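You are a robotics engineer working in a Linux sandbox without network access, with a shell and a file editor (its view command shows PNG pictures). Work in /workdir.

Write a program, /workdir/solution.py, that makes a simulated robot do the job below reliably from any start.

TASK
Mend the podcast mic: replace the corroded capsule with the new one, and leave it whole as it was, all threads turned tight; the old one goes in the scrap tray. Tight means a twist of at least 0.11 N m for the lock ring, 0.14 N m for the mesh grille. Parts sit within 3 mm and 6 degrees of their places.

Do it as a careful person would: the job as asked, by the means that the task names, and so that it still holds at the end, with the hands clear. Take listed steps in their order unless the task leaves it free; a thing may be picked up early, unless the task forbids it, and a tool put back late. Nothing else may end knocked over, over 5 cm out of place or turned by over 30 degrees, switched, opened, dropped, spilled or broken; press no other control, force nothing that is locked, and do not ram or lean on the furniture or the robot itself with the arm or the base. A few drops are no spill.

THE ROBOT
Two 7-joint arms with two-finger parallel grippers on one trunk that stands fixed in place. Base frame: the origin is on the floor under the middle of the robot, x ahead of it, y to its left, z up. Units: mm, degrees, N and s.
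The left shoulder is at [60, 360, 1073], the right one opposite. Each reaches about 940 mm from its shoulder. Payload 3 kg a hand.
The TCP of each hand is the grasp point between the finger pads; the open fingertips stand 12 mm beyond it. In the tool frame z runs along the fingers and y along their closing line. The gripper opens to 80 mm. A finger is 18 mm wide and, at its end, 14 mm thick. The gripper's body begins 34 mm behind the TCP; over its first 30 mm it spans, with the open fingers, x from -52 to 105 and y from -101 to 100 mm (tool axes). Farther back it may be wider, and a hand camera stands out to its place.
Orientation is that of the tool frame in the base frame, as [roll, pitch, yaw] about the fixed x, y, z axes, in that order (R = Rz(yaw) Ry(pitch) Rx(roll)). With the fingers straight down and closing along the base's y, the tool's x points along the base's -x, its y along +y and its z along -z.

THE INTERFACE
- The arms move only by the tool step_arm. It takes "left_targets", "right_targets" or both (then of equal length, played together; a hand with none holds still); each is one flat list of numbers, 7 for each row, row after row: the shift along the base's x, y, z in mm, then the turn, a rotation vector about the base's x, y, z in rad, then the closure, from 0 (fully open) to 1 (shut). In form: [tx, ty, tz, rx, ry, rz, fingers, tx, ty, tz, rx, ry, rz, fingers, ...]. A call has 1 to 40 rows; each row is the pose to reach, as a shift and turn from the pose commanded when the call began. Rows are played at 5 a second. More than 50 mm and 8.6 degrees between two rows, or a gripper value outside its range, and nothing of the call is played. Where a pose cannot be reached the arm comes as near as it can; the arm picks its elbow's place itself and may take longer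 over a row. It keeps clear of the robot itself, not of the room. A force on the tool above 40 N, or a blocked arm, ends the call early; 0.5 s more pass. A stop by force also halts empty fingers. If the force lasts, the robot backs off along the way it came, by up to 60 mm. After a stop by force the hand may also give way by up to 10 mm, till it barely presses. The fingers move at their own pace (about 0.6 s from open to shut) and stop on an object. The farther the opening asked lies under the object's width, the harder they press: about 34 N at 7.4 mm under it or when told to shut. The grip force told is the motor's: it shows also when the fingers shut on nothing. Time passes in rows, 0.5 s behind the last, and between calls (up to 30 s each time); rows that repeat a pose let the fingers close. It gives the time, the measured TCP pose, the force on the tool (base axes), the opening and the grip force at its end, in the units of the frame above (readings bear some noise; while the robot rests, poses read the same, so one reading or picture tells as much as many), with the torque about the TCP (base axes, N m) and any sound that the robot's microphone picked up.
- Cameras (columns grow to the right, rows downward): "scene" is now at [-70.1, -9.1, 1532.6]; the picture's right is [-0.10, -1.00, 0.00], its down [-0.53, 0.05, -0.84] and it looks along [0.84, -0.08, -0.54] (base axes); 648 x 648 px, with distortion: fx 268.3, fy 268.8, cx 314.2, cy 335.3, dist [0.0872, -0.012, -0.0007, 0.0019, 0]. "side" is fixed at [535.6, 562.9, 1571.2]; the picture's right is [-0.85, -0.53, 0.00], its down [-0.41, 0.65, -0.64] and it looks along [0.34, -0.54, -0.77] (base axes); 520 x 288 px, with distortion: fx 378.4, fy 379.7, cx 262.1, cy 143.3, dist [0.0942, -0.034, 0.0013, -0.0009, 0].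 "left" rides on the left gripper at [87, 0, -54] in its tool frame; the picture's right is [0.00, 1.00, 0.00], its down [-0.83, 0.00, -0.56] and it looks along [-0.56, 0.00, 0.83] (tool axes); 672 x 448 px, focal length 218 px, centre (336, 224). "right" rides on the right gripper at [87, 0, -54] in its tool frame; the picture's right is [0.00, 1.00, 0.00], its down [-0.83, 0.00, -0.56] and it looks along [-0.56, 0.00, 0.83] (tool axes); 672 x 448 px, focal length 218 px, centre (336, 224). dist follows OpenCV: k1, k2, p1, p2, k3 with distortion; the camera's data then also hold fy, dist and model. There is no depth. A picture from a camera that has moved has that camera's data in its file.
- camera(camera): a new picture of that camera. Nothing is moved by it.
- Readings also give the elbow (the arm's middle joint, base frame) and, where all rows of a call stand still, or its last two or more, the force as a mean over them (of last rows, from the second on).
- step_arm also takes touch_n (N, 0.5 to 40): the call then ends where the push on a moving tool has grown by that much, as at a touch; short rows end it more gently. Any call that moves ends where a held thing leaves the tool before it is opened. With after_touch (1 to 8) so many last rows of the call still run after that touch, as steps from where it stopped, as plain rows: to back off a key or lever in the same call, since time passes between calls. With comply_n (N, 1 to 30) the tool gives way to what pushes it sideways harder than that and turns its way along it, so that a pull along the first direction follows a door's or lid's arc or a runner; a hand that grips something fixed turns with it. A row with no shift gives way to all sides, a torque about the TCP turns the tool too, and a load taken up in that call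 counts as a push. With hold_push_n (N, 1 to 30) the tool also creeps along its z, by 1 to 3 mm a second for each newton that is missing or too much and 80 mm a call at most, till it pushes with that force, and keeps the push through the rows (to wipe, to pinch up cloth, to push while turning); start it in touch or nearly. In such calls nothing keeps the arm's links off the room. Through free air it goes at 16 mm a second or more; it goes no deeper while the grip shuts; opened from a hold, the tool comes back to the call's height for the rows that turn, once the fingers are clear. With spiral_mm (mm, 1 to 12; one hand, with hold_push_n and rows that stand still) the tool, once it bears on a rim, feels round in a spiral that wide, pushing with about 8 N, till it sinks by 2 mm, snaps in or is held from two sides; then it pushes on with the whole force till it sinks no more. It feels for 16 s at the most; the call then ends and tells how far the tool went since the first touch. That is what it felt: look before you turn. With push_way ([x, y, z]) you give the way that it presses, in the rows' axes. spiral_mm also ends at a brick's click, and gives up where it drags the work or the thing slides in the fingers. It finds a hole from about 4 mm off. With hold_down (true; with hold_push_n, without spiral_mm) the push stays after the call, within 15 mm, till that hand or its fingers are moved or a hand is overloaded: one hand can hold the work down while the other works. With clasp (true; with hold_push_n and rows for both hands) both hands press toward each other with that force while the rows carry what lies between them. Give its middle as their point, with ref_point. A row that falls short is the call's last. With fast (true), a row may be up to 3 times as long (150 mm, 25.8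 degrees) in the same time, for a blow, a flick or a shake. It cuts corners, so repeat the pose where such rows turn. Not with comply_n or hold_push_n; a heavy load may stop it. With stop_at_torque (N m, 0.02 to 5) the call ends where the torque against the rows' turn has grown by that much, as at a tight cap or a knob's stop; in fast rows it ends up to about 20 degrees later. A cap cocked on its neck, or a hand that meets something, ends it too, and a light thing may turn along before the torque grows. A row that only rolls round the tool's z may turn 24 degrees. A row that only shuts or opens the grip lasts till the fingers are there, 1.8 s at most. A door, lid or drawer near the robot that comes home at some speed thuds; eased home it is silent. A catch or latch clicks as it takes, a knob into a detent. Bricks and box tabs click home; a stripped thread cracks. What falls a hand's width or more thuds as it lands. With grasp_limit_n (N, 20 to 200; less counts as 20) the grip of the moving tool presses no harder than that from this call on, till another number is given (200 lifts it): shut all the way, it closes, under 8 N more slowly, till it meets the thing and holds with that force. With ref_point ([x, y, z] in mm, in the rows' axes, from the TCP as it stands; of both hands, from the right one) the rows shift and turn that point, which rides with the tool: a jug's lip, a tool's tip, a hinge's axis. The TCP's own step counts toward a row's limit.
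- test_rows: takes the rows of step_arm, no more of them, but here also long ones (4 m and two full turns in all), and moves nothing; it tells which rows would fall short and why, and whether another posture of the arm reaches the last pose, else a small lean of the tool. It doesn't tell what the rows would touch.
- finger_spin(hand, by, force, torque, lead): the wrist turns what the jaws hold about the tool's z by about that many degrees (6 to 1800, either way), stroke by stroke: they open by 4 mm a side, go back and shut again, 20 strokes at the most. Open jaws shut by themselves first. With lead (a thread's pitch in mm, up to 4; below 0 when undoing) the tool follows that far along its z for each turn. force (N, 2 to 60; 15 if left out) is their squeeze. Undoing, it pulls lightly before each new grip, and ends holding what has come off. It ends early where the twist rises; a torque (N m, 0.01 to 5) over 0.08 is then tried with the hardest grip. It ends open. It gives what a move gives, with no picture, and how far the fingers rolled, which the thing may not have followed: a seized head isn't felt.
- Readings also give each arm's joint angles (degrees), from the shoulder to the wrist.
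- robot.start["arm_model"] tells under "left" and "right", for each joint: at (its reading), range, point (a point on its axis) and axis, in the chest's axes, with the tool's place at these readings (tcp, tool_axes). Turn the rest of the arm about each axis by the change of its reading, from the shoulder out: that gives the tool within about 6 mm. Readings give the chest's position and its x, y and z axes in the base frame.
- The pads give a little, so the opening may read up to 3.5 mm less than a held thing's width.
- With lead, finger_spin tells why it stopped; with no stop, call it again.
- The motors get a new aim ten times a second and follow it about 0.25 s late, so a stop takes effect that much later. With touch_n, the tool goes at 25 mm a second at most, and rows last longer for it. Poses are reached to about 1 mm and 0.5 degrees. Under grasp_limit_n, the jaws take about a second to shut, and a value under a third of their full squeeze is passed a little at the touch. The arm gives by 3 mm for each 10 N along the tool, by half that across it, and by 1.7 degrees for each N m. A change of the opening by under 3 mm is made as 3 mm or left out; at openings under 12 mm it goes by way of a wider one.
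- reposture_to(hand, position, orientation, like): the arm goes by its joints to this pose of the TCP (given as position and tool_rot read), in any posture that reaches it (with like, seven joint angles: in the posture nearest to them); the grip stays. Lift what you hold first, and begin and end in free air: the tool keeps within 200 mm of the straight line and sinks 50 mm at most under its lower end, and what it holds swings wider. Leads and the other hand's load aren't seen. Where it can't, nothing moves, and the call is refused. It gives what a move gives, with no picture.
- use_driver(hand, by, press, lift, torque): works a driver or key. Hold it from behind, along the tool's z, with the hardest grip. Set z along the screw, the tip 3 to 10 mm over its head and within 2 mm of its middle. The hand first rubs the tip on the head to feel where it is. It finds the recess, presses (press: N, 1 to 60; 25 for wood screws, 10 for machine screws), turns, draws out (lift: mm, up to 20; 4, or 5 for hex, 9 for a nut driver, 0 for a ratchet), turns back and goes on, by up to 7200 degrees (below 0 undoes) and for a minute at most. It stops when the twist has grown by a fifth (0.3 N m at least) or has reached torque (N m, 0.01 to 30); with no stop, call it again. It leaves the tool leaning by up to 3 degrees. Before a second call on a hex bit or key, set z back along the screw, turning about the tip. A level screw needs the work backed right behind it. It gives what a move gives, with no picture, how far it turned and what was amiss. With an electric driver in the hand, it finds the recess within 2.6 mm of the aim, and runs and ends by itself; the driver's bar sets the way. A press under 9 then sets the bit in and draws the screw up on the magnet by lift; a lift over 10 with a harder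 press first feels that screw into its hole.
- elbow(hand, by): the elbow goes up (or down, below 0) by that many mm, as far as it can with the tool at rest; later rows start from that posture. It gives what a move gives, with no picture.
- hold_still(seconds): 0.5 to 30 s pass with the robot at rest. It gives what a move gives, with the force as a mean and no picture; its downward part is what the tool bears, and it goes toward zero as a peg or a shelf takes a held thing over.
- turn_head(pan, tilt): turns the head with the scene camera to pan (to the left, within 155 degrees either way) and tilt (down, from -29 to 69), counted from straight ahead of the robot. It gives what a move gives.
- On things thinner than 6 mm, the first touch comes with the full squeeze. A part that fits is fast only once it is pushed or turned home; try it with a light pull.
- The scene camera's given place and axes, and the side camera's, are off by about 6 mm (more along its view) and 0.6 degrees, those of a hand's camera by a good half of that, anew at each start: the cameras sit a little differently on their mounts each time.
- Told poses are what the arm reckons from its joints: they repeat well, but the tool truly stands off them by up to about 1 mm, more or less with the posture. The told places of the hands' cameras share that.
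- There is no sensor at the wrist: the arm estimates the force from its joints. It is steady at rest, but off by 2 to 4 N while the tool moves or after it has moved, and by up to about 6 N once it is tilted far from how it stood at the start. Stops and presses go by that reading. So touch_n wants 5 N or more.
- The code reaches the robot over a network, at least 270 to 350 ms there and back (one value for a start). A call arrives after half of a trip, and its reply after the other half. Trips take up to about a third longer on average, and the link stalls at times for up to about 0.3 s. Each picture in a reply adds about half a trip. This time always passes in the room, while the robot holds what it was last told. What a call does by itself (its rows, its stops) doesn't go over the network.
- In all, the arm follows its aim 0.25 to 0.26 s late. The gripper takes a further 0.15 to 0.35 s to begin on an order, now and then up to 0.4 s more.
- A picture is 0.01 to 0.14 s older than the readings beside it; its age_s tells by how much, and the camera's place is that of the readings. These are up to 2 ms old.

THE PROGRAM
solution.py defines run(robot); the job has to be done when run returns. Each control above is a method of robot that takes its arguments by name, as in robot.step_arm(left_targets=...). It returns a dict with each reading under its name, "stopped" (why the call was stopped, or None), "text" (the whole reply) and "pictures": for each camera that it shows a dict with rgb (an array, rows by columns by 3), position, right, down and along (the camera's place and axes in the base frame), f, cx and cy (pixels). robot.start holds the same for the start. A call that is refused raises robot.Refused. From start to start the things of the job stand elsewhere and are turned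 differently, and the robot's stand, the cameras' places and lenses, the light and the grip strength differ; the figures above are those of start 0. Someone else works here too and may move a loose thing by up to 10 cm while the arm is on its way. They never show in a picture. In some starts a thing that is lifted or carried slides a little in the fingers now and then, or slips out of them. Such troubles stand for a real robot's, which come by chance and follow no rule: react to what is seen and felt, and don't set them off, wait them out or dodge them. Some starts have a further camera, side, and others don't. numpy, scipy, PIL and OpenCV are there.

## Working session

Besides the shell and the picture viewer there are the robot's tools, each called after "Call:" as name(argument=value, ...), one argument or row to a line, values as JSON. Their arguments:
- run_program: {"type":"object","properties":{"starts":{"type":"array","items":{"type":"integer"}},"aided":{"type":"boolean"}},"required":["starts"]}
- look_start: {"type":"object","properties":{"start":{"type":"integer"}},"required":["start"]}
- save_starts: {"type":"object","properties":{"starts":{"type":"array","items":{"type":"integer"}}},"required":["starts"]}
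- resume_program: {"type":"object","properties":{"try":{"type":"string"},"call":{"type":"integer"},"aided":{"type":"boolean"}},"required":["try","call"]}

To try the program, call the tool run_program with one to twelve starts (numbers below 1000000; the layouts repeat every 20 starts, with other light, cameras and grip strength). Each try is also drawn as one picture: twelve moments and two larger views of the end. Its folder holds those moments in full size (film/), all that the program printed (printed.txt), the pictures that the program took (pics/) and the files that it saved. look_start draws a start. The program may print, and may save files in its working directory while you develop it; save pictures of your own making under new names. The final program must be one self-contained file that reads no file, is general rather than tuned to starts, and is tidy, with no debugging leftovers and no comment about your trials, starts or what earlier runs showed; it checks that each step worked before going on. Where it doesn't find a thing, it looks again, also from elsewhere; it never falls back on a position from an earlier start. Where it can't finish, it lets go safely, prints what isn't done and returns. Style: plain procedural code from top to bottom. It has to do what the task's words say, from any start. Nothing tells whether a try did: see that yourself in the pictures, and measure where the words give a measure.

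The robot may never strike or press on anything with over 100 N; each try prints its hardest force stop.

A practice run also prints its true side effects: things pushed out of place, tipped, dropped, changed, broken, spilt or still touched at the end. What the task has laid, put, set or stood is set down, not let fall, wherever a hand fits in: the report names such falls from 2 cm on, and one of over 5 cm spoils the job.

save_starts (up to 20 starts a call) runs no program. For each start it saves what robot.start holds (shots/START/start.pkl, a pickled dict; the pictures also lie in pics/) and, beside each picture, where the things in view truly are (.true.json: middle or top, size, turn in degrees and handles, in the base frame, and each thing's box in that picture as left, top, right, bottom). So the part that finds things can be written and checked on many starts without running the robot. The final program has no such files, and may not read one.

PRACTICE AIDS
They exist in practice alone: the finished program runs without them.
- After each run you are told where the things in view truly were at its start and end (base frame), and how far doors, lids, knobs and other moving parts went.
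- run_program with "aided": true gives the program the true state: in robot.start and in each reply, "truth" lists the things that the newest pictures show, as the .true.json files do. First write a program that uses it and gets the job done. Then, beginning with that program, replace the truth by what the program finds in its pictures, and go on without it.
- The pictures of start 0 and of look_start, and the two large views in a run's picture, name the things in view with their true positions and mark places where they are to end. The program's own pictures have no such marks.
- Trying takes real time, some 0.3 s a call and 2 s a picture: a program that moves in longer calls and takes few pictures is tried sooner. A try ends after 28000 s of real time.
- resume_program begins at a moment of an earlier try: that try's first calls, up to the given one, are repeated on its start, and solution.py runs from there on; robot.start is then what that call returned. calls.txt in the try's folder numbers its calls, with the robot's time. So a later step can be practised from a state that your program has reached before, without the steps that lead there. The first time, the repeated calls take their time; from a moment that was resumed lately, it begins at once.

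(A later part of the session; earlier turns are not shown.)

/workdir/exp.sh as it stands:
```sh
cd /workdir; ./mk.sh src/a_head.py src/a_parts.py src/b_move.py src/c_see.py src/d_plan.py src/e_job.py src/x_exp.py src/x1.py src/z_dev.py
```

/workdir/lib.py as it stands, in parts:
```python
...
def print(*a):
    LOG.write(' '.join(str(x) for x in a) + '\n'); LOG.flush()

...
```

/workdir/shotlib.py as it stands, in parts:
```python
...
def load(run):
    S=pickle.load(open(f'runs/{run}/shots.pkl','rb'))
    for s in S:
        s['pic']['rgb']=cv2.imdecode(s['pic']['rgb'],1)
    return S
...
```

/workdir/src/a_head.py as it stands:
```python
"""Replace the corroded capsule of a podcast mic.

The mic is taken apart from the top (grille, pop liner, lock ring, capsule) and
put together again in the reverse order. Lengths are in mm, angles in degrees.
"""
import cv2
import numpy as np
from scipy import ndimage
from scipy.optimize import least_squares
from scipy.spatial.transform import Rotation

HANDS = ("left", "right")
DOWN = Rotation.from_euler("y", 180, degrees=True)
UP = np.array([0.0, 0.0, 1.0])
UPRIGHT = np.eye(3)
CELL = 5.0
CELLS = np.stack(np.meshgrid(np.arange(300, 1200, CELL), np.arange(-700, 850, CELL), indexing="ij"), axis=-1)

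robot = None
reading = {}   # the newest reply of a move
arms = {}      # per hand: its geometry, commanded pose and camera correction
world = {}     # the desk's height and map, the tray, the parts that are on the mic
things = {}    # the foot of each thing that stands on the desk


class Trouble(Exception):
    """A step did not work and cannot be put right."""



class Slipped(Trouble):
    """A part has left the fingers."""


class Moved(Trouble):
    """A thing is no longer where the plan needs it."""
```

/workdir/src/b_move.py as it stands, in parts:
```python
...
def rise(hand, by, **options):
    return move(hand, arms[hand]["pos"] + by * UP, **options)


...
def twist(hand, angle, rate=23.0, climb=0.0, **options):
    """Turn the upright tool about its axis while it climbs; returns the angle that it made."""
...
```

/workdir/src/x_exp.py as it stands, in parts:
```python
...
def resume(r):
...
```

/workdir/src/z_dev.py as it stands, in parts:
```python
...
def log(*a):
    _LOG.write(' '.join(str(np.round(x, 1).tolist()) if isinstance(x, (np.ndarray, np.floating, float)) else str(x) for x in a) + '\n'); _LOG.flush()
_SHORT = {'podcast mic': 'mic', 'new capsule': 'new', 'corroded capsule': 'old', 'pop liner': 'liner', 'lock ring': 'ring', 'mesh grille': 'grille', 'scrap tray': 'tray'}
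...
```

View /workdir/start0/pics/000_side.png

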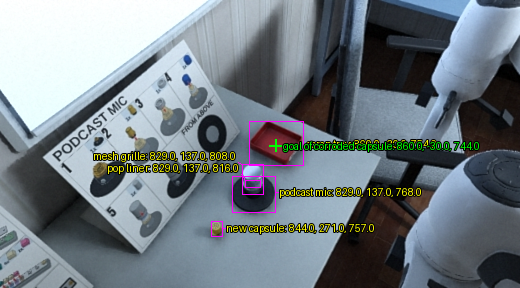

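```bash
cd /workdir; ls runs | tail -12; ls runs/025_start7; cat shotlib.py vt.py; cat src/x1.py; ./LL 025_start7 . 1 80
```

```text
019_start6
019_start7
020_start3
021_start3
022_start3
023_start3
024_start0
024_start3
025_start0
025_start1
025_start2
025_start7
calls.txt
film
film.png
log.txt
pics
printed.txt
shots.pkl
solution.py
import pickle, cv2, numpy as np
def load(run):
    S=pickle.load(open(f'runs/{run}/shots.pkl','rb'))
    for s in S:
        s['pic']['rgb']=cv2.imdecode(s['pic']['rgb'],1)
    return S
def sheet(ims,out,cols=2,sc=1.0):
    ims=[cv2.resize(i,None,fx=sc,fy=sc,interpolation=cv2.INTER_CUBIC if sc>=1 else cv2.INTER_AREA) for i in ims]
    H=max(i.shape[0] for i in ims);W=max(i.shape[1] for i in ims)
    rows=(len(ims)+cols-1)//cols
    M=np.zeros((H*rows,W*cols,3),np.uint8)
    for k,im in enumerate(ims):
        if im.ndim==2: im=np.dstack([im]*3)
        M[k//cols*H:k//cols*H+im.shape[0],k%cols*W:k%cols*W+im.shape[1]]=im
    cv2.imwrite(out,M[...,::-1])
# offline harness: loads the vision source
import numpy as np, cv2, pickle, sys, time
from shotlib import *
for f in ('a_head','a_parts','b_move','c_see'): exec(open(f'src/{f}.py').read())
for h in HANDS: arms[h]=dict(lens=np.zeros(6))
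NAMES={'podcast mic': 'mic', 'new capsule': 'new', 'corroded capsule': 'old', 'pop liner': 'liner', 'lock ring': 'ring', 'mesh grille': 'grille', 'scrap tray': 'tray'}
def mkview(s):
    v=prepare(s['hand'],s['pic'],np.array(s['pos'],float),Rotation.from_euler('xyz',s['rot'],degrees=True),s['gap'])
    v['truth']={NAMES[t['name']]:t for t in (s['truth'] or []) if t['name'] in NAMES}; v['raw']=s['pic']['rgb']; return v
def tfoot(v,n):
    t=v['truth'][n]; return np.array([*t['centre'][:2],t['foot_top_z'][0]],float)
def overlay(v,items,box=None,sc=4):
    im=v['raw']
    ats=[]
    for n,foot,rot in items:
        _,at,nr,sh,us=projected(v,n,foot[None],rot,2.0); ats.append(at[0][us[0]])
    A=np.concatenate(ats)
    if box is None:
        c=(A.min(0)+A.max(0))/2; w=max(np.ptp(A,axis=0).max()/2+12,25); box=[int(c[0]-w),int(c[1]-w),int(2*w)]
    x0,y0,w=box; S=320; k=S/w
    M=np.array([[k,0,-k*(x0-.5)-.5],[0,k,-k*(y0-.5)-.5]])
    o=cv2.warpAffine(im,M,(S,S),flags=cv2.INTER_CUBIC)
    for p in A@M[:,:2].T+M[:,2]: cv2.circle(o,(int(p[0]*8),int(p[1]*8)),6,(255,0,255),-1,cv2.LINE_AA,3)
    return o[::-1,::-1].copy()

def run(r):
    resume(r); h='left'
    arms[h]['opening']=0
    z0=arms[h]['pos'][2]
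    def hs(s):
        reading.update(robot.hold_still(seconds=s)); log('    hold', reading['left_position'], reading['left_ft_force'], reading['left_moment'])
    for k,(by,step) in enumerate(((2,1),(3,1),(4,1),(8,2),(8,2),(8,8))):
        rise(h, by, step=step); hs(0.5); hs(2); tr(h,'mic','liner','old')
        move(h,[*arms[h]['pos'][:2],z0],step=1); rise(h,-4,step=1); tr(h,'mic','liner'); rise(h,4)
#1 2.3 survey l [600,132.8,979.9] [179.9,14.8,-180] F [0,-2.2,0] Mz 0.0 gap 79.9 0.1 j 8 127 33
#2 4.0 survey r [599.5,-228.1,980.7] [-179.9,15,180] F [-1.4,-3.1,0.7] Mz 0.2 gap 79.9 0.0 j 9 134 21
#3 cam0 l survey {'ring': [809,-107,795,-126,0]}
#4 cam1 r survey
   loc new 450 [803.3,79.9,740] score 0.42 err [-3.7,0.9]
#5 12.5 travel<use l [600.1,131.7,980.3] [179.9,14.8,-180] F [-0.1,-1.2,-0.3] Mz 0.1 gap 79.9 0.0 j 8 127 34
#6 17.4 travel<use l [469.1,399.3,1022] [-179.9,2,179.9] F [0.3,-0.2,-0.3] Mz -0.1 gap 79.9 0.1 j -7 149 -3
#7 18.9 travel<use l [449.9,439.7,1027.9] [180,-0.1,179.7] F [-0.3,-1.3,-1] Mz 0.0 gap 79.9 0.0 j -10 149 -7
#8 21.7 travel<feel_desk r [665.2,-104.9,784.7] [-179.9,-0.3,-156.8] F [0.3,-1.8,0.3] Mz 0.1 gap 79.9 0.1 j 12 100 8
#9 23.6 jaws<feel_desk r [665.2,-105,785] [180,-0.1,-156.9] F [0.4,-1.7,0] Mz 0.1 gap 19.6 0.1 j 12 100 8
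#10 rise<lower r[665.1,-104.9,752.6] y-157 F[0.3,-1.8,1] M0.1 g19.6 ["STOP 16t
#11 29.0 rise<feel_desk r [665.1,-105,792.5] [180,-0.1,-156.9] F [0.8,-2.3,0] Mz 0.2 gap 19.6 0.1 j 12 101 8
#12 31.2 jaws<calibrate r [665.3,-105.1,792.5] [180,-0.1,-156.9] F [0.8,-2.5,0.3] Mz 0.2 gap 79.9 0.2 j 12 101 8
#13 34.1 travel<calibrate r [805.9,-107.9,928.8] [179.7,-0.1,-161.4] F [-0.6,0.4,1.1] Mz -0.0 gap 79.9 0.1 j 11 51 3
#14 cam2 r calibrate
   loc mic 25 [811.7,-102.9,739.4] score 0.72 err [2.7,4.1]
#15 39.7 travel<calibrate r [806.1,-108,894.3] [179.8,0,-17.7] F [-1.2,-0.9,2.8] Mz 0.2 gap 79.9 0.0 j 29 52 -134
#16 41.1 travel<calibrate r [806,-107.9,889.6] [179.8,0,3.7] F [-0.5,-0.6,1.2] Mz 0.1 gap 79.9 0.0 j 31 52 -154
#17 cam3 r calibrate
   loc mic 25 [807.5,-108.9,739.4] score 0.72 err [-1.5,-1.9]
#18 46.7 travel<calibrate r [806,-107.9,894.8] [179.8,0.1,-140.4] F [-0.3,0.3,-1] Mz -0.1 gap 79.9 0.0 j 13 53 -16
#19 50.3 travel<calibrate r [806.4,-108,899] [179.8,0,118.2] F [-0.5,-0.3,-0.9] Mz 0.1 gap 79.9 0.1 j -1 53 79
#20 cam4 r calibrate
   loc mic 25 [813.6,-107.4,739.4] score 0.74 err [4.6,-0.4]
#21 55.7 travel<calibrate r [806.2,-108.4,873.7] [179.8,0,-101.3] F [-0.5,-1.4,-0.2] Mz 0.0 gap 79.9 0.1 j 18 53 -54
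#22 cam5 r calibrate
   loc mic 25 [808.4,-103.1,739.4] score 0.70 err [-0.6,3.9]
   loc mic 4 [810.1,-106.2,739.4] score 0.73 err [1.1,0.8]
   loc mic 4 [810,-106.3,739.4] score 0.75 err [1,0.7]
   loc mic 4 [810.1,-106.2,739.4] score 0.73 err [1.1,0.8]
   loc mic 4 [810.2,-106.3,739.4] score 0.74 err [1.2,0.7]
#23 59.3 travel<grasp<shift_mic r [810.3,-105.6,874.2] [180,-0.1,-161.5] F [0.7,-1.6,-1.3] Mz 0.0 gap 79.9 0.0 j 8 50 3
#24 60.5 jaws<grasp<shift_mic r [810.4,-106,874.4] [-180,0,-161.4] F [0.7,-1.5,-1] Mz 0.1 gap 72.2 0.1 j 8 50 3
#25 cam6 r find<grasp
   loc mic 10 [809.9,-106,739.4] score 0.73 err [0.9,1]
#26 62.2 grasp<shift_mic r [810,-105.7,859.8] [-180,0,-161.3] F [1.4,-1.8,-0.3] Mz -0.1 gap 72.2 0.0 j 8 50 3
#27 rise<lower r[809.7,-105.8,836.2] y-161 F[-1,-1.8,0.3] M0.2 g72.2 
#28 cam7 r grasp<shift_mic
   loc mic 6 [810,-105.8,739.4] score 0.72 err [1,1.2]
#29 65.7 settle<grasp<shift_mic r [809.7,-105.9,836.2] [-180,0,-161.4] F [-1.1,-1.7,0.1] Mz 0.2 gap 72.2 0.0 j 8 50 3
#30 jaws<grasp r[810.5,-107.2,836] y-161 F[-2.3,-4.3,0.3] M0.1 g47.0 
#31 69.5 rise<shift_mic r [809.6,-106.6,836.3] [-179.9,-0.2,-161.5] F [-0.9,-2.8,-11] Mz 0.0 gap 47.0 26.8 j 8 50 3
#32 71.0 shift_mic r [798.6,-110.2,837.7] [-179.9,-0.1,-161.4] F [0.8,-2.3,-12.5] Mz 0.1 gap 47.0 26.9 j 11 58 4
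#33 72.8 rise<shift_mic r [798.9,-110.3,836.3] [-180,0,-161.4] F [-1,-3.2,-1] Mz 0.1 gap 47.0 27.0 j 11 58 4
#34 74.1 jaws<let_go<shift_mic r [798,-110.2,835.6] [-180,0,-161.4] F [0.5,-2.2,-1.1] Mz 0.2 gap 59.9 0.1 j 11 58 4
#35 75.5 rise<let_go<shift_mic r [798.3,-110.7,871.9] [-180,0,-161.5] F [0.3,-2.6,-0.9] Mz -0.1 gap 59.9 0.0 j 11 58 4
#36 cam8 r find<shift_mic
   loc mic 10 [798.4,-109.2,739.4] score 0.73 err [0.4,1.8]
#37 77.3 travel<grasp<unscrew r [798.3,-110.5,874.2] [180,0,-161.4] F [0.2,-3.3,-0.7] Mz -0.2 gap 59.9 0.1 j 11 58 4
#38 80.3 travel<grasp<unscrew r [798.5,-109.4,874.2] [180,0.1,123.7] F [0,-1.3,-1.7] Mz 0.2 gap 59.9 0.0 j -1 58 74
#39 81.8 jaws<grasp<unscrew r [798.6,-109.5,874.4] [-180,0.1,123.9] F [0,-1.3,-1.9] Mz 0.1 gap 72.2 0.1 j 0 58 74
#40 cam9 r find<grasp
   loc mic 10 [798.7,-109.3,739.4] score 0.72 err [0.7,1.7]
#41 83.5 grasp<unscrew r [798.9,-109.1,860] [179.9,0.1,123.9] F [0.9,-1.3,0.7] Mz 0.1 gap 72.2 0.0 j 0 58 74
#42 rise<lower r[798.8,-109.4,835.3] y124 F[-0.7,-0.1,1.4] M0.2 g72.2 
#43 cam10 r grasp<unscrew
   loc mic 6 [799,-109.4,739.4] score 0.71 err [1,1.6]
#44 87.0 settle<grasp<unscrew r [798.7,-109.4,835.5] [-180,0.1,123.9] F [-0.9,-0.1,1.3] Mz 0.2 gap 72.2 0.0 j -1 58 74
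#45 jaws<grasp r[798.2,-109.9,835.5] y124 F[-6.2,-2.8,2.1] M0.1 g46.6 
#46 90.5 rise<unscrew r [798.2,-109.9,835.5] [-179.9,0.1,123.9] F [-8.4,-3.7,7] Mz 0.1 gap 46.6 28.8 j -1 58 74
#47 92.9 twist<unscrew r [797.8,-110.1,835.1] [-179.8,-0.1,153.6] F [-8.1,-4.2,4.4] Mz 0.1 gap 46.2 27.0 j 3 58 46
#48 94.4 rise<unscrew r [797.9,-110.1,835.2] [-179.7,-0.1,153.6] F [-5.4,-2.7,-1.8] Mz 0.2 gap 46.2 26.5 j 3 58 46
#49 97.2 twist<unscrew r [798.9,-108.1,835.5] [-179.9,-0.2,4.1] F [2.5,1.3,-0.5] Mz 0.1 gap 46.2 27.3 j 32 57 -153
#50 98.7 jaws<regrip<unscrew r [798.6,-109.1,836.8] [-179.9,-0.2,3.7] F [1,-0.9,-1] Mz 0.1 gap 62.2 0.0 j 32 57 -152
#51 101.7 twist<regrip<unscrew r [798.8,-109.5,836.9] [179.9,0.1,123.2] F [0.6,-0.5,-1.2] Mz -0.0 gap 62.2 0.2 j -2 58 74
#52 102.8 settle<regrip<unscrew r [798.7,-109.2,836.9] [179.9,0.1,123.7] F [1.2,0.4,-1.1] Mz 0.0 gap 62.2 0.0 j -2 58 74
#53 jaws<regrip r[798.1,-109.6,836.6] y124 F[1,0.1,-1.2] M-0.0 g46.2 
#54 108.2 twist<unscrew r [799.5,-111.6,837.2] [179.7,-0.1,4] F [-0.7,-6.7,-0.3] Mz 0.1 gap 46.2 25.3 j 33 56 -152
#55 110.2 jaws<regrip<unscrew r [799.5,-111.9,837.2] [179.9,-0.1,4.2] F [0.7,-1.1,-0.7] Mz 0.0 gap 62.2 0.2 j 33 57 -153
#56 113.2 twist<regrip<unscrew r [799,-109.8,837.1] [179.8,-0.1,123.1] F [0.6,-0.2,-1] Mz -0.0 gap 62.2 0.0 j -3 58 74
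#57 114.3 settle<regrip<unscrew r [798.9,-109.4,837] [179.8,-0.1,123.7] F [0.2,-0.1,-1.1] Mz -0.0 gap 62.2 0.1 j -3 58 73
#58 jaws<regrip r[799.3,-109.1,837] y124 F[4.4,0.3,-1.1] M0.0 g46.2 
#59 119.8 twist<unscrew r [798.6,-106.9,837.6] [-179.9,0,4] F [3.8,2.8,-0.4] Mz 0.1 gap 46.2 25.0 j 33 56 -152
#60 121.7 jaws<regrip<unscrew r [798.6,-106.6,837.6] [180,0,4.3] F [0.7,-1.1,-0.4] Mz 0.1 gap 62.2 0.0 j 33 56 -153
#61 124.8 twist<regrip<unscrew r [799,-109.2,838] [179.9,-0.1,123.3] F [0.3,-1.2,-1.3] Mz 0.1 gap 62.2 0.0 j -3 58 73
#62 125.9 settle<regrip<unscrew r [798.9,-109.1,838.2] [179.9,0,123.6] F [0.3,-1.1,-1.2] Mz 0.1 gap 62.2 0.1 j -3 58 73
#63 jaws<regrip r[797.9,-109.7,838.1] y124 F[-4.9,-4.6,0] M0.1 g46.2 
#64 131.5 twist<unscrew r [798.3,-112.2,838.1] [179.9,-0.1,3.8] F [-3.9,-5,-0.2] Mz 0.1 gap 46.2 25.8 j 33 57 -152
#65 133.4 jaws<regrip<unscrew r [798.2,-112.1,838.1] [179.9,-0.1,4.1] F [0,-0.3,-0.9] Mz 0.1 gap 62.2 0.1 j 33 57 -153
#66 136.5 twist<regrip<unscrew r [799.2,-109.1,838.6] [179.8,0.1,123.2] F [1.7,-0.3,-0.3] Mz 0.0 gap 62.2 0.1 j -4 58 73
#67 137.5 settle<regrip<unscrew r [798.9,-109.4,838.7] [179.9,0.1,123.7] F [1.6,-0.2,-0.7] Mz 0.1 gap 62.2 0.1 j -4 58 73
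#68 jaws<regrip r[799.4,-108.8,839] y124 F[6,2.1,-0.7] M0.0 g46.2 
#69 142.9 twist<unscrew r [800.1,-108.4,840.1] [-179.9,-0.1,3.9] F [3.3,1.1,-0.8] Mz 0.0 gap 46.2 25.9 j 33 56 -153
#70 144.6 rise<comes_free<unscrew r [800.1,-108.4,840.4] [-179.8,-0.1,3.9] F [2.9,0.6,-1.7] Mz 0.0 gap 46.2 25.7 j 33 56 -153
#71 146.2 rise<comes_free<unscrew r [799,-108.9,841.4] [-179.7,-0.3,4] F [2.1,0.6,-1.3] Mz 0.1 gap 46.2 26.1 j 33 57 -152
#72 147.9 rise<comes_free<unscrew r [799.2,-109,841.8] [-179.7,-0.1,3.8] F [0.5,1,-2.2] Mz 0.0 gap 46.2 25.2 j 33 57 -152
#73 149.9 comes_free<unscrew r [798.9,-109.4,847.1] [-179.9,0,3.8] F [-0.2,-0.4,-2.6] Mz -0.1 gap 46.2 25.6 j 33 57 -152
#74 cam11 r comes_free<unscrew
lift 0.3
#75 153.2 rise<lift_off<unscrew r [798.8,-109.7,898.3] [-179.9,0,3.8] F [0,-0.6,-0.6] Mz -0.1 gap 46.2 26.0 j 34 56 -153
#76 154.3 travel<set_down<put_aside r [798.6,-109.3,901] [-179.9,0,3.8] F [0.4,-1.1,0] Mz -0.0 gap 46.2 25.3 j 34 56 -153
#77 159.2 travel<set_down<put_aside r [696.6,-163.4,823.7] [-180,0.2,-133.7] F [1.4,-1.5,-1.5] Mz 0.0 gap 46.2 25.0 j 12 99 -22
#78 160.9 travel<set_down<put_aside r [674.8,-175.2,807.9] [-179.9,-0.2,-163.1] F [1.2,-0.8,-1.5] Mz -0.0 gap 46.2 25.3 j 6 105 4
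#79 cam12 r set_down<put_aside
   inhand grille [0.1,-0.2,-2.2,1.6] [676.6,-173,749.2] [677,-174,748,4]
#80 rise<lower r[675.6,-175,799.4] y-163 F[-0.2,0.4,-0.8] M0.1 g46.2 ["STOP 9t
```

```bash
cd /workdir; ./LL 025_start7 'twist<screw|turned|seat |cam.*screw' ; echo; ./LL 025_start1 'twist<screw|turned|seat |cam.*screw'; echo;  ./LL 025_start0 'twist<screw|turned|seat |cam.*screw'; python3 - <<'E'
import pickle
S=pickle.load(open('/workdir/runs/025_start7/shots.pkl','rb'))
for t in S[-1]['truth']: print(t)
E
```

```text
#43 cam10 r grasp<unscrew
#74 cam11 r comes_free<unscrew
#111 cam20 r grasp<unscrew
#141 cam21 r comes_free<unscrew
#222 rise<lower r[800.4,-105.9,823.1] y-161 F[-0.5,-1.8,0] M0.0 g21.8 ["STOP 9t
seat new 9.7
#225 rise<lower r[802.1,-106.2,813.2] y-161 F[2.5,-2.8,-1.2] M0.1 g21.8 ["STOP 5t
seat new -0.2
#247 cam45 r seat<screw_on {'ring': [801,-106,835,19,0]}
#249 rise<lower r[800.9,-106,822.9] y4 F[0,-1.8,0.1] M0.2 g35.5 ["STOP 15t
seat ring 18.0
#252 rise<lower r[799.8,-105.7,805.1] y4 F[-0.3,-1.8,0.8] M0.1 g35.5 ["STOP 6t
seat ring 0.2
#254 twist<screw_o r[799.4,-105.6,804.4] y124 F[2,-1.5,2.2] M0.2 g35.5 
#261 twist<screw_o r[799.6,-104.4,803.8] y124 F[-6.3,0,4.6] M0.1 g35.5 
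#267 twist<screw_o r[800,-104.9,803.2] y124 F[-4.5,0.9,4.2] M0.1 g35.5 
#273 twist<screw_o r[800.2,-105.3,802.6] y124 F[-4.8,-0.3,3.3] M0.2 g35.5 
#279 twist<screw_o r[800.6,-105.9,802] y-112 F[2.2,-2.7,0] M-0.1 g35.5 ['STOP 21 (right hand): the torque grew by the amount asked; M']
turned 1075.9
#284 cam46 r screw_on<fit
#286 twist<screw_o r[800.7,-105.9,802.5] y-0 F[-0.8,-1.1,0.4] M0.2 g35.9 ['STOP 4 (right hand): the torque grew by the amount asked; M']
#287 cam47 r screw_on<fit {'ring': [800,-106,795,19,0]}
#305 rise<lower r[800.9,-104.1,820.3] y-161 F[1.2,-1.7,0] M0.2 g36.6 ["STOP 20t
seat liner -0.1
#327 cam55 r seat<screw_on {'grille': [801,-105,868,-10,0]}
#329 rise<lower r[800.7,-103.6,864] y4 F[-0.5,-0.7,-0.3] M0.2 g46.2 
#330 rise<lower r[801.6,-103.8,843.7] y4 F[-0.9,-0.7,0] M0.2 g46.2 ["STOP 17t
seat grille 4.8
#333 rise<lower r[800.3,-105.6,838.8] y4 F[0.7,-1.7,-0.9] M0.2 g46.2 ["STOP 5t
seat grille -0.1
#335 twist<screw_o r[800.7,-106.3,838.2] y124 F[5.7,-0.3,1.5] M-0.0 g46.2 
#342 twist<screw_o r[800.5,-100.7,837.3] y124 F[0.3,2.3,2.8] M0.1 g46.2 
#349 twist<screw_o r[800.2,-101.1,837.2] y-28 F[2,-1.3,-1.4] M0.2 g46.2 ['STOP 7 (right hand): the torque grew by the amount asked; M']
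turned 512.5
#354 cam56 r screw_on<fit {'ring': [801,-102,795,14,0]}
#356 twist<screw_o r[800.2,-101.5,837.3] y-21 F[-2.7,1.2,4.9] M0.2 g46.2 
#357 cam57 r screw_on<fit

#29 cam7 l grasp<unscrew
#60 cam8 l comes_free<unscrew
#98 cam17 l grasp<unscrew
#130 cam18 l comes_free<unscrew
#176 rise<lower l[818.8,182.4,813.7] y167 F[1,0.5,1.5] M-0.1 g21.8 ["STOP 15t
seat new 0.2
#198 cam33 l seat<screw_on
#201 rise<lower l[817.5,181.9,810.3] y-118 F[-1.3,0.7,3.5] M-0.1 g36.1 
#202 rise<lower l[817.6,181.9,805.8] y-118 F[-0.8,1.6,3.2] M-0.0 g36.1 ["STOP 5t
seat ring 0.8
#204 twist<screw_o l[818.5,182.6,805.2] y2 F[3,1,3.8] M-0.1 g36.0 
#210 twist<screw_o l[817.1,182.6,803.7] y2 F[-5.6,2.2,7] M0.1 g35.4 
#217 twist<screw_o l[817.2,182.5,803.5] y-166 F[-1.1,-0.5,1.1] M0.1 g35.4 ['STOP 9 (left hand): the torque grew by the amount asked; M']
turned 527.6
#222 cam34 l screw_on<fit
#224 twist<screw_o l[817.8,182.3,803] y-143 F[-2,0.9,6.8] M0.1 g36.4 
#225 cam35 l screw_on<fit
#243 rise<lower l[817.4,182.5,821.7] y167 F[-0.5,0,2.2] M-0.0 g36.6 ["STOP 18t
seat liner 1.2
#263 cam43 l seat<screw_on
#265 rise<lower l[817.6,182,864.5] y-118 F[-0.4,-1.5,2.3] M-0.1 g46.6 
#266 rise<lower l[817.3,181.8,839.2] y-118 F[-1.6,-1,1.4] M0.0 g46.6 ["STOP 17t
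seat grille 0.2
#268 twist<screw_o l[818.4,182.8,838.1] y2 F[2,0.8,3.2] M-0.1 g46.6 
#274 twist<screw_o l[817.9,182.6,837.7] y2 F[0.3,1.8,4] M0.0 g46.6 
#280 twist<screw_o l[818.4,182.5,837.2] y2 F[2.3,1.3,2.9] M0.0 g46.4 
#286 twist<screw_o l[818.2,182.4,836.4] y2 F[0.2,2.4,4.5] M-0.1 g46.4 
#292 twist<screw_o l[817.6,182.7,836.1] y135 F[-0.7,0,0.6] M-0.0 g46.1 ['STOP 19 (left hand): the torque grew by the amount asked; M']
turned 1067.2
#297 cam44 l screw_on<fit
#299 twist<screw_o l[816.9,181.1,836.1] y-123 F[-2.4,-1.1,2.1] M-0.3 g47.2 ['STOP 5 (left hand): the torque grew by the amount asked; M']
#300 cam45 l screw_on<fit

#45 cam10 l grasp<unscrew
#75 cam11 l comes_free<unscrew
#113 cam20 l grasp<unscrew
#143 cam21 l comes_free<unscrew
#242 rise<lower l[809.7,142.7,814.3] y164 F[-0.1,-0.2,2.5] M-0.0 g21.9 ["STOP 14t
seat new 0.1
#263 cam50 l seat<screw_on
#266 rise<lower l[808.9,143.3,811] y-121 F[0.3,-0.2,1.3] M0.0 g35.4 
#267 rise<lower l[808.9,142.7,805.7] y-121 F[-0.2,-0.2,1] M0.2 g35.4 ["STOP 5t
seat ring 0.0
#269 twist<screw_o l[809,142.9,804.7] y-1 F[-0.6,-1.4,3.5] M0.1 g35.4 
#275 twist<screw_o l[808.6,142.8,804.4] y-1 F[-5.8,2,4.3] M-0.1 g35.4 
#281 twist<screw_o l[809.2,142.7,803.5] y-1 F[-0.3,-1.6,2.6] M0.1 g35.4 
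#287 twist<screw_o l[809.2,142.9,803] y119 F[0.8,-1.2,1.4] M0.0 g35.4 ['STOP 21 (left hand): the torque grew by the amount asked; M']
turned 839.6
#292 cam51 l screw_on<fit
#294 twist<screw_o l[809.3,142.4,803.2] y-146 F[-4.6,0.7,6.3] M-0.0 g35.4 
#295 cam52 l screw_on<fit
#313 rise<lower l[809.6,142.2,822.6] y164 F[-0.5,-0.6,2.7] M0.1 g36.8 ["STOP 19t
seat liner 1.4
#333 cam60 l seat<screw_on
#335 rise<lower l[809.8,142,864.9] y-121 F[-1.5,-0.7,1.7] M0.0 g46.0 
#336 rise<lower l[809.5,141.7,843.7] y-121 F[-1.3,0,0.9] M0.0 g46.0 ["STOP 17t
seat grille 4.0
#339 rise<lower l[808.9,141.4,840] y-121 F[-1.9,0.6,-0.2] M-0.0 g46.0 ["STOP 4t
seat grille 0.3
#341 twist<screw_o l[810.6,142.4,839.3] y-1 F[3.3,0.8,1.1] M0.0 g46.0 
#348 twist<screw_o l[809.7,142.4,838.1] y-1 F[5.9,-0.3,1.2] M0.0 g46.0 
#354 twist<screw_o l[809.5,142.4,837.3] y-1 F[-0.1,-1.3,3.3] M0.1 g46.0 
#360 twist<screw_o l[809.1,142.4,836.8] y-1 F[-1.4,-1.5,3.3] M-0.1 g46.0 
#366 twist<screw_o l[809.6,142,836.6] y135 F[-0.6,0.2,0.1] M-0.1 g46.0 ['STOP 19 (left hand): the torque grew by the amount asked; M']
turned 1063.6
#371 cam61 l screw_on<fit
#373 twist<screw_o l[809.5,142,836.6] y-140 F[-0.3,-1.5,1] M-0.0 g47.1 ['STOP 14 (left hand): the torque grew by the amount asked; M']
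#374 cam62 l screw_on<fit
{'name': 'podcast mic', 'centre': [810.0, -107.0, 768.0], 'size': [110.0, 110.0, 56.0], 'yaw': -109.0, 'tilt': 0, 'foot_top_z': [740.0, 796.0]}
{'name': 'new capsule', 'centre': [810.0, -107.0, 803.0], 'size': [27.0, 27.0, 34.0], 'yaw': -66.0, 'tilt': 0, 'foot_top_z': [786.0, 820.0]}
{'name': 'pop liner', 'centre': [810.0, -106.0, 816.0], 'size': [37.0, 37.0, 28.0], 'yaw': -108.0, 'tilt': 0, 'foot_top_z': [802.0, 830.0]}
{'name': 'lock ring', 'centre': [810.0, -107.0, 795.0], 'size': [37.0, 37.0, 14.0], 'yaw': 13.0, 'tilt': 0, 'foot_top_z': [788.0, 802.0]}
{'name': 'mesh grille', 'centre': [810.0, -107.0, 810.0], 'size': [48.0, 48.0, 60.0], 'yaw': 173.0, 'tilt': 0, 'foot_top_z': [780.0, 840.0]}
{'name': 'corroded capsule', 'centre': [808.0, -279.0, 761.0], 'size': [27.0, 27.0, 34.0], 'yaw': -115.0, 'tilt': 0, 'foot_top_z': [744.0, 778.0]}
{'name': 'pod scrap', 'top': [810.0, -280.0, 744.0], 'size': [94.0, 114.0], 'yaw': -90.0}
{'name': 'microphone leaflet', 'centre': [1017.0, -132.0, 873.0], 'size': [420.0, 193.0, 265.0], 'yaw': -92.0, 'tilt': 0, 'foot_top_z': [740.0, 1005.0]}
{'name': 'scrap tray', 'centre': [810.0, -280.0, 754.0], 'size': [100.0, 120.0, 28.0], 'yaw': -90.0, 'tilt': 0, 'foot_top_z': [740.0, 768.0]}
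{'name': 'cream keycap', 'centre': [800.0, 212.0, 746.0], 'size': [18.0, 18.0, 12.0], 'yaw': -90.0, 'tilt': 0, 'foot_top_z': [740.0, 752.0]}
{'name': 'cream keycap', 'centre': [750.0, 212.0, 746.0], 'size': [18.0, 18.0, 12.0], 'yaw': -90.0, 'tilt': 0, 'foot_top_z': [740.0, 752.0]}
{'name': 'black knob', 'centre': [670.0, 420.0, 748.0], 'size': [22.0, 22.0, 16.0], 'yaw': -90.0, 'tilt': 0, 'foot_top_z': [740.0, 756.0]}
{'name': 'pink keycap', 'centre': [700.0, 212.0, 746.0], 'size': [18.0, 18.0, 12.0], 'yaw': -90.0, 'tilt': 0, 'foot_top_z': [740.0, 752.0]}
{'name': 'black knob', 'centre': [670.0, 365.0, 748.0], 'size': [22.0, 22.0, 16.0], 'yaw': -90.0, 'tilt': 0, 'foot_top_z': [740.0, 756.0]}
{'name': 'teal keycap', 'centre': [825.0, 260.0, 746.0], 'size': [18.0, 18.0, 12.0], 'yaw': -90.0, 'tilt': 0, 'foot_top_z': [740.0, 752.0]}
{'name': 'cream keycap', 'centre': [775.0, 260.0, 746.0], 'size': [18.0, 18.0, 12.0], 'yaw': -90.0, 'tilt': 0, 'foot_top_z': [740.0, 752.0]}
```

```bash
cd /workdir; ./LL 025_start1 . 285 301; cat > src/x1.py <<'E'

def run(r):
    resume(r); h='left'
    arms[h]['opening']=0
    def st(tag):
        rr = robot.camera(camera=h)
        T={_SHORT[t['name']]:t for t in rr['truth'] if t['name'] in _SHORT}
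        log('   ', tag, 'yaw %.1f'%arms[h]['yaw'], 'meas', reading['left_tool_rot'][2], 'M', reading['left_moment'], 'F', reading['left_ft_force'], 'gap', reading['left_finger_gap'], 'mic', T['mic']['yaw'], T['mic']['centre'], 'gr', T['grille']['yaw'], T['grille']['centre'])
    st('start')
    twist(h, -80, rate=6); st('a')
    for k in range(22):
        twist(h, -2.5, rate=1.5); st(k)
    reading.update(robot.hold_still(seconds=2)); st('hold')
    for k in range(6):
        twist(h, 2.5, rate=1.5); st(k)
E
./exp.sh
```

```text
#285 548.3 rise<screw_on<fit l [817.6,181.7,837.1] [-179.8,-0.1,-118.3] F [-3.2,-0.8,2.5] Mz 0.0 gap 46.6 29.2 j -10 59 70
#286 twist<screw_o l[818.2,182.4,836.4] y2 F[0.2,2.4,4.5] M-0.1 g46.4 
#287 559.6 jaws<regrip<screw_on l [818.1,182.3,836.3] [-179.9,0,2.1] F [-1.1,0.3,1.4] Mz -0.1 gap 62.4 0.2 j 26 58 -154
#288 562.6 twist<regrip<screw_on l [818.1,181.8,836.5] [180,-0.1,-117.6] F [-1.2,-0.5,0.9] Mz -0.0 gap 62.4 0.0 j -10 59 71
#289 563.6 settle<regrip<screw_on l [818,181.7,836.4] [-180,-0.1,-118.1] F [-0.6,-0.3,0.8] Mz -0.0 gap 62.4 0.1 j -10 59 70
#290 jaws<regrip l[817.7,181.9,836.4] y-118 F[-0.8,-0.9,1.4] M-0.1 g46.4 
#291 566.5 rise<screw_on<fit l [817.7,181.9,836.4] [-180,-0.1,-118.1] F [-1.2,-0.7,3.3] Mz -0.0 gap 46.4 28.7 j -10 59 70
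#292 twist<screw_o l[817.6,182.7,836.1] y135 F[-0.7,0,0.6] M-0.0 g46.1 ['STOP 19 (left hand): the torque grew by the amount asked; M']
#293 573.6 jaws<regrip<screw_on l [817.5,182.7,836] [-179.9,-0.2,134.6] F [-1.3,-0.7,-0.1] Mz 0.0 gap 62.2 0.1 j 6 58 -29
#294 575.4 twist<regrip<screw_on l [817.7,182.8,835.9] [-179.7,-0.2,-117.5] F [-2.5,0.5,-0.1] Mz -0.1 gap 62.2 0.1 j -10 59 71
#295 576.5 settle<regrip<screw_on l [816.9,181.6,835.8] [-179.7,-0.1,-118] F [-2.6,0.8,0] Mz -0.1 gap 62.2 0.0 j -10 60 70
#296 jaws<regrip l[817,181.1,836.1] y-118 F[-1.7,-1.7,0.3] M-0.0 g47.2 
turned 1067.2
#297 cam44 l screw_on<fit
#298 580.4 rise<screw_on<fit l [817,181.1,836.1] [-179.9,0.1,-118.1] F [-4.5,-1.3,6.5] Mz -0.0 gap 47.2 28.7 j -10 59 71
#299 twist<screw_o l[816.9,181.1,836.1] y-123 F[-2.4,-1.1,2.1] M-0.3 g47.2 ['STOP 5 (left hand): the torque grew by the amount asked; M']
#300 cam45 l screw_on<fit
#301 584.5 jaws<let_go<screw_on l [817,181.4,836.1] [-179.9,0.2,-122.9] F [-2.7,-0.1,1.5] Mz -0.1 gap 60.2 0.1 j -9 59 66
```

Call:
resume_program(
  try="025_start1",
  call=291,
  aided=true,
)

```text
start 1: the program ran to its end; ended at 621 s after 61 calls; force stops 0; side effects: pod grille is still touched; picture: runs/026_start1/film.png
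truly, at the start (base frame, mm): podcast mic middle [818.0, 183.0, 768.0], turned -114.0 degrees; new capsule middle [661.0, 205.0, 757.0], turned 30.0 degrees; pop liner middle [818.0, 183.0, 816.0], turned -114.0 degrees; lock ring middle [818.0, 183.0, 795.0], turned -114.0 degrees; mesh grille middle [818.0, 183.0, 808.0], turned -114.0 degrees; pod scrap top [810.0, -30.0, 744.0], turned -90.0 degrees; pink keycap middle [700.0, 462.0, 746.0], turned -90.0 degrees; cream keycap middle [675.0, 510.0, 746.0], turned -90.0 degrees; cream keycap middle [750.0, 462.0, 746.0], turned -90.0 degrees; scrap tray middle [810.0, -30.0, 754.0], turned -90.0 degrees; pink keycap middle [725.0, 510.0, 746.0], turned -90.0 degrees; cream keycap middle [800.0, 462.0, 746.0], turned -90.0 degrees; cream keycap middle [775.0, 510.0, 746.0], turned -90.0 degrees; black knob middle [670.0, 615.0, 748.0], turned -90.0 degrees; teal keycap middle [825.0, 510.0, 746.0], turned -90.0 degrees
truly, at the end (base frame, mm): podcast mic middle [817.0, 181.0, 768.0], turned -128.0 degrees; new capsule middle [817.0, 181.0, 803.0], turned 0.0 degrees; pop liner middle [818.0, 182.0, 818.0], turned -131.0 degrees; lock ring middle [817.0, 181.0, 797.0], turned 168.0 degrees; mesh grille middle [817.0, 181.0, 808.0], turned -12.0 degrees; corroded capsule middle [810.0, -33.0, 761.0], turned -128.0 degrees; pod scrap top [810.0, -30.0, 744.0], turned -90.0 degrees; microphone leaflet middle [1016.0, 131.0, 873.0], turned -86.0 degrees; scrap tray middle [810.0, -30.0, 754.0], turned -90.0 degrees; cream keycap middle [800.0, 462.0, 746.0], turned -90.0 degrees; cream keycap middle [750.0, 462.0, 746.0], turned -90.0 degrees; pink keycap middle [700.0, 462.0, 746.0], turned -90.0 degrees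; teal keycap middle [825.0, 510.0, 746.0], turned -90.0 degrees; cream keycap middle [775.0, 510.0, 746.0], turned -90.0 degrees; pink keycap middle [725.0, 510.0, 746.0], turned -90.0 degrees; cream keycap middle [675.0, 510.0, 746.0], turned -90.0 degrees
```

```bash
cd /workdir; ./LL 026_start1 '^  ' 
```

```text
    start yaw 61.9 meas -118.1 M [0.02,-0.18,-0.05] F [-1.2,-0.7,3.3] gap 46.4 mic -114.0 [818,182,768] gr 111.0 [818,182,809]
    a yaw -18.1 meas 162.2 M [-0.1,-0.26,-0.07] F [-2.5,1.8,2.9] gap 46.4 mic -114.0 [818,182,768] gr 31.0 [818,182,808]
    0 yaw -20.6 meas 159.5 M [-0.13,-0.19,-0.03] F [-2.4,2.4,2.7] gap 46.4 mic -114.0 [818,182,768] gr 28.0 [818,182,808]
    1 yaw -23.1 meas 157.1 M [0.04,-0.17,0] F [-1.9,1.3,3.2] gap 46.4 mic -114.0 [818,182,768] gr 26.0 [818,182,808]
    2 yaw -25.6 meas 154.2 M [0.03,-0.44,-0.15] F [-3.3,2.3,2.2] gap 46.3 mic -114.0 [818,182,768] gr 23.0 [818,182,808]
    3 yaw -28.1 meas 151.8 M [0.09,-0.43,-0.25] F [-4.1,1.9,3.2] gap 46.3 mic -114.0 [818,182,768] gr 20.0 [818,182,808]
    4 yaw -30.6 meas 149.5 M [0.19,-0.44,-0.04] F [-4,0.5,3] gap 46.3 mic -114.0 [818,182,768] gr 18.0 [818,182,808]
    5 yaw -33.1 meas 146.8 M [0.22,-0.38,0.12] F [-3.9,0.4,2.6] gap 46.3 mic -114.0 [818,182,768] gr 15.0 [818,182,808]
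    6 yaw -35.6 meas 144.7 M [-0.08,-0.03,0.15] F [-1,1.4,3.7] gap 46.3 mic -114.0 [818,182,768] gr 13.0 [818,182,808]
    7 yaw -38.1 meas 142.1 M [0.18,-0.23,0.14] F [-3.3,0.2,3.4] gap 46.3 mic -114.0 [818,182,768] gr 10.0 [818,182,808]
    8 yaw -40.6 meas 139.9 M [0.09,-0.14,0.15] F [-2.9,1.6,3] gap 46.3 mic -114.0 [818,182,768] gr 8.0 [818,182,808]
    9 yaw -43.1 meas 137.2 M [-0.05,-0.08,0.06] F [-1.6,2,3.1] gap 46.3 mic -114.0 [818,182,768] gr 5.0 [818,182,808]
    10 yaw -45.6 meas 134.9 M [0.07,-0.18,0.15] F [-3.4,1.9,5.2] gap 46.3 mic -114.0 [818,182,768] gr 3.0 [818,182,808]
    11 yaw -48.1 meas 132.1 M [0.09,-0.19,0.22] F [-2.8,1.8,4] gap 46.3 mic -114.0 [818,182,768] gr 0.0 [818,182,808]
    12 yaw -50.6 meas 130.0 M [0.04,-0.21,0.28] F [-2.6,1.9,3.7] gap 46.3 mic -114.0 [818,182,768] gr -2.0 [818,182,808]
    13 yaw -53.1 meas 127.5 M [-0.04,-0.28,0.24] F [-3.6,2.3,3.5] gap 46.3 mic -114.0 [818,182,768] gr -5.0 [818,182,808]
    14 yaw -55.6 meas 124.9 M [-0.12,-0.29,0.18] F [-3.9,2.6,3.9] gap 46.3 mic -114.0 [818,182,768] gr -7.0 [818,182,808]
    15 yaw -58.1 meas 122.6 M [-0.02,-0.27,0.24] F [-2.9,1.8,4.1] gap 46.3 mic -114.0 [818,182,768] gr -10.0 [818,182,808]
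    16 yaw -60.6 meas 120.1 M [-0.01,-0.16,0.45] F [-2.9,0.7,4.5] gap 46.3 mic -117.0 [818,182,768] gr -12.0 [818,182,808]
    17 yaw -63.1 meas 117.6 M [0.02,-0.24,0.4] F [-2.6,0.1,3.4] gap 46.3 mic -119.0 [818,182,768] gr -14.0 [818,182,808]
    18 yaw -65.6 meas 115.0 M [0.11,-0.37,0.28] F [-3.5,-1.1,2.6] gap 46.4 mic -121.0 [818,181,768] gr -17.0 [818,181,808]
    19 yaw -68.1 meas 112.5 M [0.2,-0.23,0.29] F [-2.7,-1.6,3.3] gap 46.4 mic -124.0 [818,181,768] gr -19.0 [818,181,808]
    20 yaw -70.6 meas 110.3 M [0.23,-0.26,0.46] F [-1.9,-2.4,3.1] gap 46.4 mic -126.0 [817,181,768] gr -21.0 [817,181,808]
    21 yaw -73.1 meas 107.8 M [0.31,-0.2,0.41] F [-1.9,-2.2,2.3] gap 46.4 mic -128.0 [817,181,768] gr -23.0 [817,181,808]
    hold yaw -73.1 meas 107.7 M [0.32,-0.23,0.55] F [-2.3,-2.4,2.3] gap 46.4 mic -128.0 [817,181,768] gr -23.0 [817,181,808]
    0 yaw -70.6 meas 109.2 M [0.11,-0.22,-0.03] F [-1.8,-1,2.9] gap 46.3 mic -128.0 [817,181,768] gr -23.0 [817,181,808]
    1 yaw -68.1 meas 111.2 M [0.1,-0.43,-0.13] F [-4,-0.8,2.9] gap 46.1 mic -128.0 [817,181,768] gr -22.0 [817,181,808]
    2 yaw -65.6 meas 113.8 M [0.02,-0.39,-0.06] F [-2.1,0.1,3.6] gap 46.1 mic -128.0 [817,181,768] gr -20.0 [817,181,808]
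    3 yaw -63.1 meas 116.5 M [-0.03,-0.27,-0.13] F [-1.1,0.2,4.6] gap 46.1 mic -128.0 [817,181,768] gr -17.0 [817,181,808]
    4 yaw -60.6 meas 118.9 M [-0.14,-0.34,-0.24] F [-2,0.9,3.1] gap 46.1 mic -128.0 [817,181,768] gr -15.0 [817,181,808]
    5 yaw -58.1 meas 121.3 M [0.02,-0.07,-0.25] F [-0.8,0.1,3.3] gap 46.1 mic -128.0 [817,181,768] gr -12.0 [817,181,808]
```

```bash
cd /workdir; cat > src/x1.py <<'E'

def run(r):
    resume(r); h='left'
    arms[h]['opening']=0
    def st(tag):
        rr = robot.camera(camera=h)
        T={_SHORT[t['name']]:t for t in rr['truth'] if t['name'] in _SHORT}
        log('   ', tag, 'yaw %.1f'%arms[h]['yaw'], 'Mz', reading['left_moment'][2], 'F', reading['left_ft_force'], 'gap', reading['left_finger_gap'], 'mic', T['mic']['yaw'], T['mic']['centre'], 'gr', T['grille']['yaw'], T['grille']['centre'], 'rel', (T['grille']['yaw']-T['mic']['yaw'])%360)
    st('start')
    twist(h, -70, rate=6); st('a')
    rise(h, 3.5, step=1)
    twist(h, -30, rate=2); st('b')
    for dz in (0, -1, -1, -1, -1, -2, -2, -3, -3):
        rise(h, dz, step=1)
        ms=[]
        for k in range(5):
            twist(h, -4, rate=1.5); ms.append((reading['left_moment'][2], reading['left_ft_force'][2]))
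        log('   ', np.round(np.mean(ms,axis=0),2).tolist()); st(dz)
E
./exp.sh
```

```text
(no output)
```

Call:
resume_program(
  try="025_start1",
  call=291,
  aided=true,
)

```text
start 1: the program ran to its end; ended at 659 s after 69 calls; force stops 0; side effects: pod grille is still touched; picture: runs/027_start1/film.png
truly, at the start (base frame, mm): podcast mic middle [818.0, 183.0, 768.0], turned -114.0 degrees; new capsule middle [661.0, 205.0, 757.0], turned 30.0 degrees; pop liner middle [818.0, 183.0, 816.0], turned -114.0 degrees; lock ring middle [818.0, 183.0, 795.0], turned -114.0 degrees; mesh grille middle [818.0, 183.0, 808.0], turned -114.0 degrees; pod scrap top [810.0, -30.0, 744.0], turned -90.0 degrees; pink keycap middle [700.0, 462.0, 746.0], turned -90.0 degrees; cream keycap middle [675.0, 510.0, 746.0], turned -90.0 degrees; cream keycap middle [750.0, 462.0, 746.0], turned -90.0 degrees; scrap tray middle [810.0, -30.0, 754.0], turned -90.0 degrees; pink keycap middle [725.0, 510.0, 746.0], turned -90.0 degrees; cream keycap middle [800.0, 462.0, 746.0], turned -90.0 degrees; cream keycap middle [775.0, 510.0, 746.0], turned -90.0 degrees; black knob middle [670.0, 615.0, 748.0], turned -90.0 degrees; teal keycap middle [825.0, 510.0, 746.0], turned -90.0 degrees
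truly, at the end (base frame, mm): podcast mic middle [819.0, 182.0, 768.0], turned 135.0 degrees; pop liner middle [817.0, 183.0, 818.0], turned 135.0 degrees; lock ring middle [819.0, 182.0, 797.0], turned 71.0 degrees; mesh grille middle [819.0, 182.0, 808.0], turned -120.0 degrees; corroded capsule middle [810.0, -33.0, 761.0], turned -128.0 degrees; pod scrap top [810.0, -30.0, 744.0], turned -90.0 degrees; microphone leaflet middle [1016.0, 131.0, 873.0], turned -86.0 degrees; scrap tray middle [810.0, -30.0, 754.0], turned -90.0 degrees; cream keycap middle [800.0, 462.0, 746.0], turned -90.0 degrees; cream keycap middle [750.0, 462.0, 746.0], turned -90.0 degrees; pink keycap middle [700.0, 462.0, 746.0], turned -90.0 degrees; teal keycap middle [825.0, 510.0, 746.0], turned -90.0 degrees; cream keycap middle [775.0, 510.0, 746.0], turned -90.0 degrees; pink keycap middle [725.0, 510.0, 746.0], turned -90.0 degrees; cream keycap middle [675.0, 510.0, 746.0], turned -90.0 degrees
```

```bash
cd /workdir; ./LL 027_start1 '^  |crack|sound' 
```

```text
    start yaw 61.9 Mz -0.0 F [-1.2,-0.7,3.3] gap 46.4 mic -114.0 [818,182,768] gr 111.0 [818,182,809] rel 225.0
    a yaw -8.1 Mz -0.0 F [-3.1,1,3.5] gap 46.4 mic -114.0 [818,182,768] gr 41.0 [818,182,808] rel 155.0
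    b yaw -38.1 Mz 0.1 F [2.7,-2.4,-3.8] gap 46.3 mic -116.0 [818,181,768] gr 10.0 [818,181,808] rel 126.0
    [0.17,-4.66]
    0 yaw -58.1 Mz 0.1 F [-1.3,-0.3,-5.1] gap 46.3 mic -123.0 [818,182,768] gr -10.0 [818,182,808] rel 113.0
    [0.05,-2.46]
    -1 yaw -78.1 Mz -0.1 F [-1.8,1.8,-1.9] gap 46.2 mic -143.0 [818,182,768] gr -30.0 [818,182,808] rel 113.0
    [0.16,1.04]
    -1 yaw -98.1 Mz 0.2 F [-1.9,-2.1,1.2] gap 46.2 mic -157.0 [817,182,768] gr -50.0 [817,182,808] rel 107.0
    [0.39,3.52]
    -1 yaw -118.1 Mz 0.3 F [-1,-0.8,0.9] gap 46.3 mic -174.0 [817,182,768] gr -69.0 [817,182,808] rel 105.0
    [0.35,3.9]
    -1 yaw -138.1 Mz 0.5 F [-1.1,-1.4,3.3] gap 46.6 mic 168.0 [817,181,768] gr -87.0 [817,181,808] rel 105.0
    [0.32,5.82]
    -2 yaw -158.1 Mz 0.3 F [-2,-2.5,5] gap 46.6 mic 168.0 [817,181,768] gr -87.0 [817,181,808] rel 105.0
    [0.43,7]
    -2 yaw -178.1 Mz 0.3 F [1.3,-1.6,6] gap 46.1 mic 155.0 [818,182,768] gr -100.0 [818,182,808] rel 105.0
    [0.54,10.84]
    -3 yaw -198.1 Mz 0.5 F [-3.9,1.6,11.1] gap 46.4 mic 138.0 [818,182,768] gr -118.0 [818,182,808] rel 104.0
    [0.36,14.86]
    -3 yaw -218.1 Mz 0.2 F [-0.3,-2.3,14.6] gap 46.8 mic 135.0 [819,182,768] gr -120.0 [819,182,808] rel 105.0
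```

```bash
cd /workdir; cat > src/x1.py <<'E'

def run(r):
    resume(r); h='left'
    arms[h]['opening']=0
    def st(tag):
        rr = robot.camera(camera=h)
        T={_SHORT[t['name']]:t for t in rr['truth'] if t['name'] in _SHORT}
        log('   ', tag, 'yaw', reading['left_tool_rot'][2], 'Mz', reading['left_moment'][2], 'F', reading['left_ft_force'], 'gap', reading['left_finger_gap'], 'mic', T['mic']['yaw'], T['mic']['centre'], 'gr', T['grille']['yaw'], T['grille']['centre'], 'rel', (T['grille']['yaw']-T['mic']['yaw'])%360)
    st('start')
    for k in range(3):
        reading.update(robot.finger_spin(hand=h, by=300, force=30, torque=0.25, lead=1)); log('   ', reading['text'].split('\n')[-3:], reading['stopped']); st(k)
E
./exp.sh
```

```text
(no output)
```

Call:
resume_program(
  try="025_start1",
  call=291,
  aided=true,
)

```text
start 1: the program ran to its end; ended at 610 s after 7 calls; force stops 0; side effects: none; picture: runs/028_start1/film.png
truly, at the start (base frame, mm): podcast mic middle [818.0, 183.0, 768.0], turned -114.0 degrees; new capsule middle [661.0, 205.0, 757.0], turned 30.0 degrees; pop liner middle [818.0, 183.0, 816.0], turned -114.0 degrees; lock ring middle [818.0, 183.0, 795.0], turned -114.0 degrees; mesh grille middle [818.0, 183.0, 808.0], turned -114.0 degrees; pod scrap top [810.0, -30.0, 744.0], turned -90.0 degrees; pink keycap middle [700.0, 462.0, 746.0], turned -90.0 degrees; cream keycap middle [675.0, 510.0, 746.0], turned -90.0 degrees; cream keycap middle [750.0, 462.0, 746.0], turned -90.0 degrees; scrap tray middle [810.0, -30.0, 754.0], turned -90.0 degrees; pink keycap middle [725.0, 510.0, 746.0], turned -90.0 degrees; cream keycap middle [800.0, 462.0, 746.0], turned -90.0 degrees; cream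 keycap middle [775.0, 510.0, 746.0], turned -90.0 degrees; black knob middle [670.0, 615.0, 748.0], turned -90.0 degrees; teal keycap middle [825.0, 510.0, 746.0], turned -90.0 degrees
truly, at the end (base frame, mm): podcast mic middle [817.0, 182.0, 768.0], turned -141.0 degrees; pop liner middle [817.0, 182.0, 818.0], turned -141.0 degrees; lock ring middle [817.0, 182.0, 797.0], turned 155.0 degrees; mesh grille middle [817.0, 182.0, 808.0], turned -34.0 degrees; corroded capsule middle [810.0, -33.0, 761.0], turned -128.0 degrees; pod scrap top [810.0, -30.0, 744.0], turned -90.0 degrees; microphone leaflet middle [1016.0, 131.0, 873.0], turned -86.0 degrees; scrap tray middle [810.0, -30.0, 754.0], turned -90.0 degrees; cream keycap middle [675.0, 510.0, 746.0], turned -90.0 degrees
```

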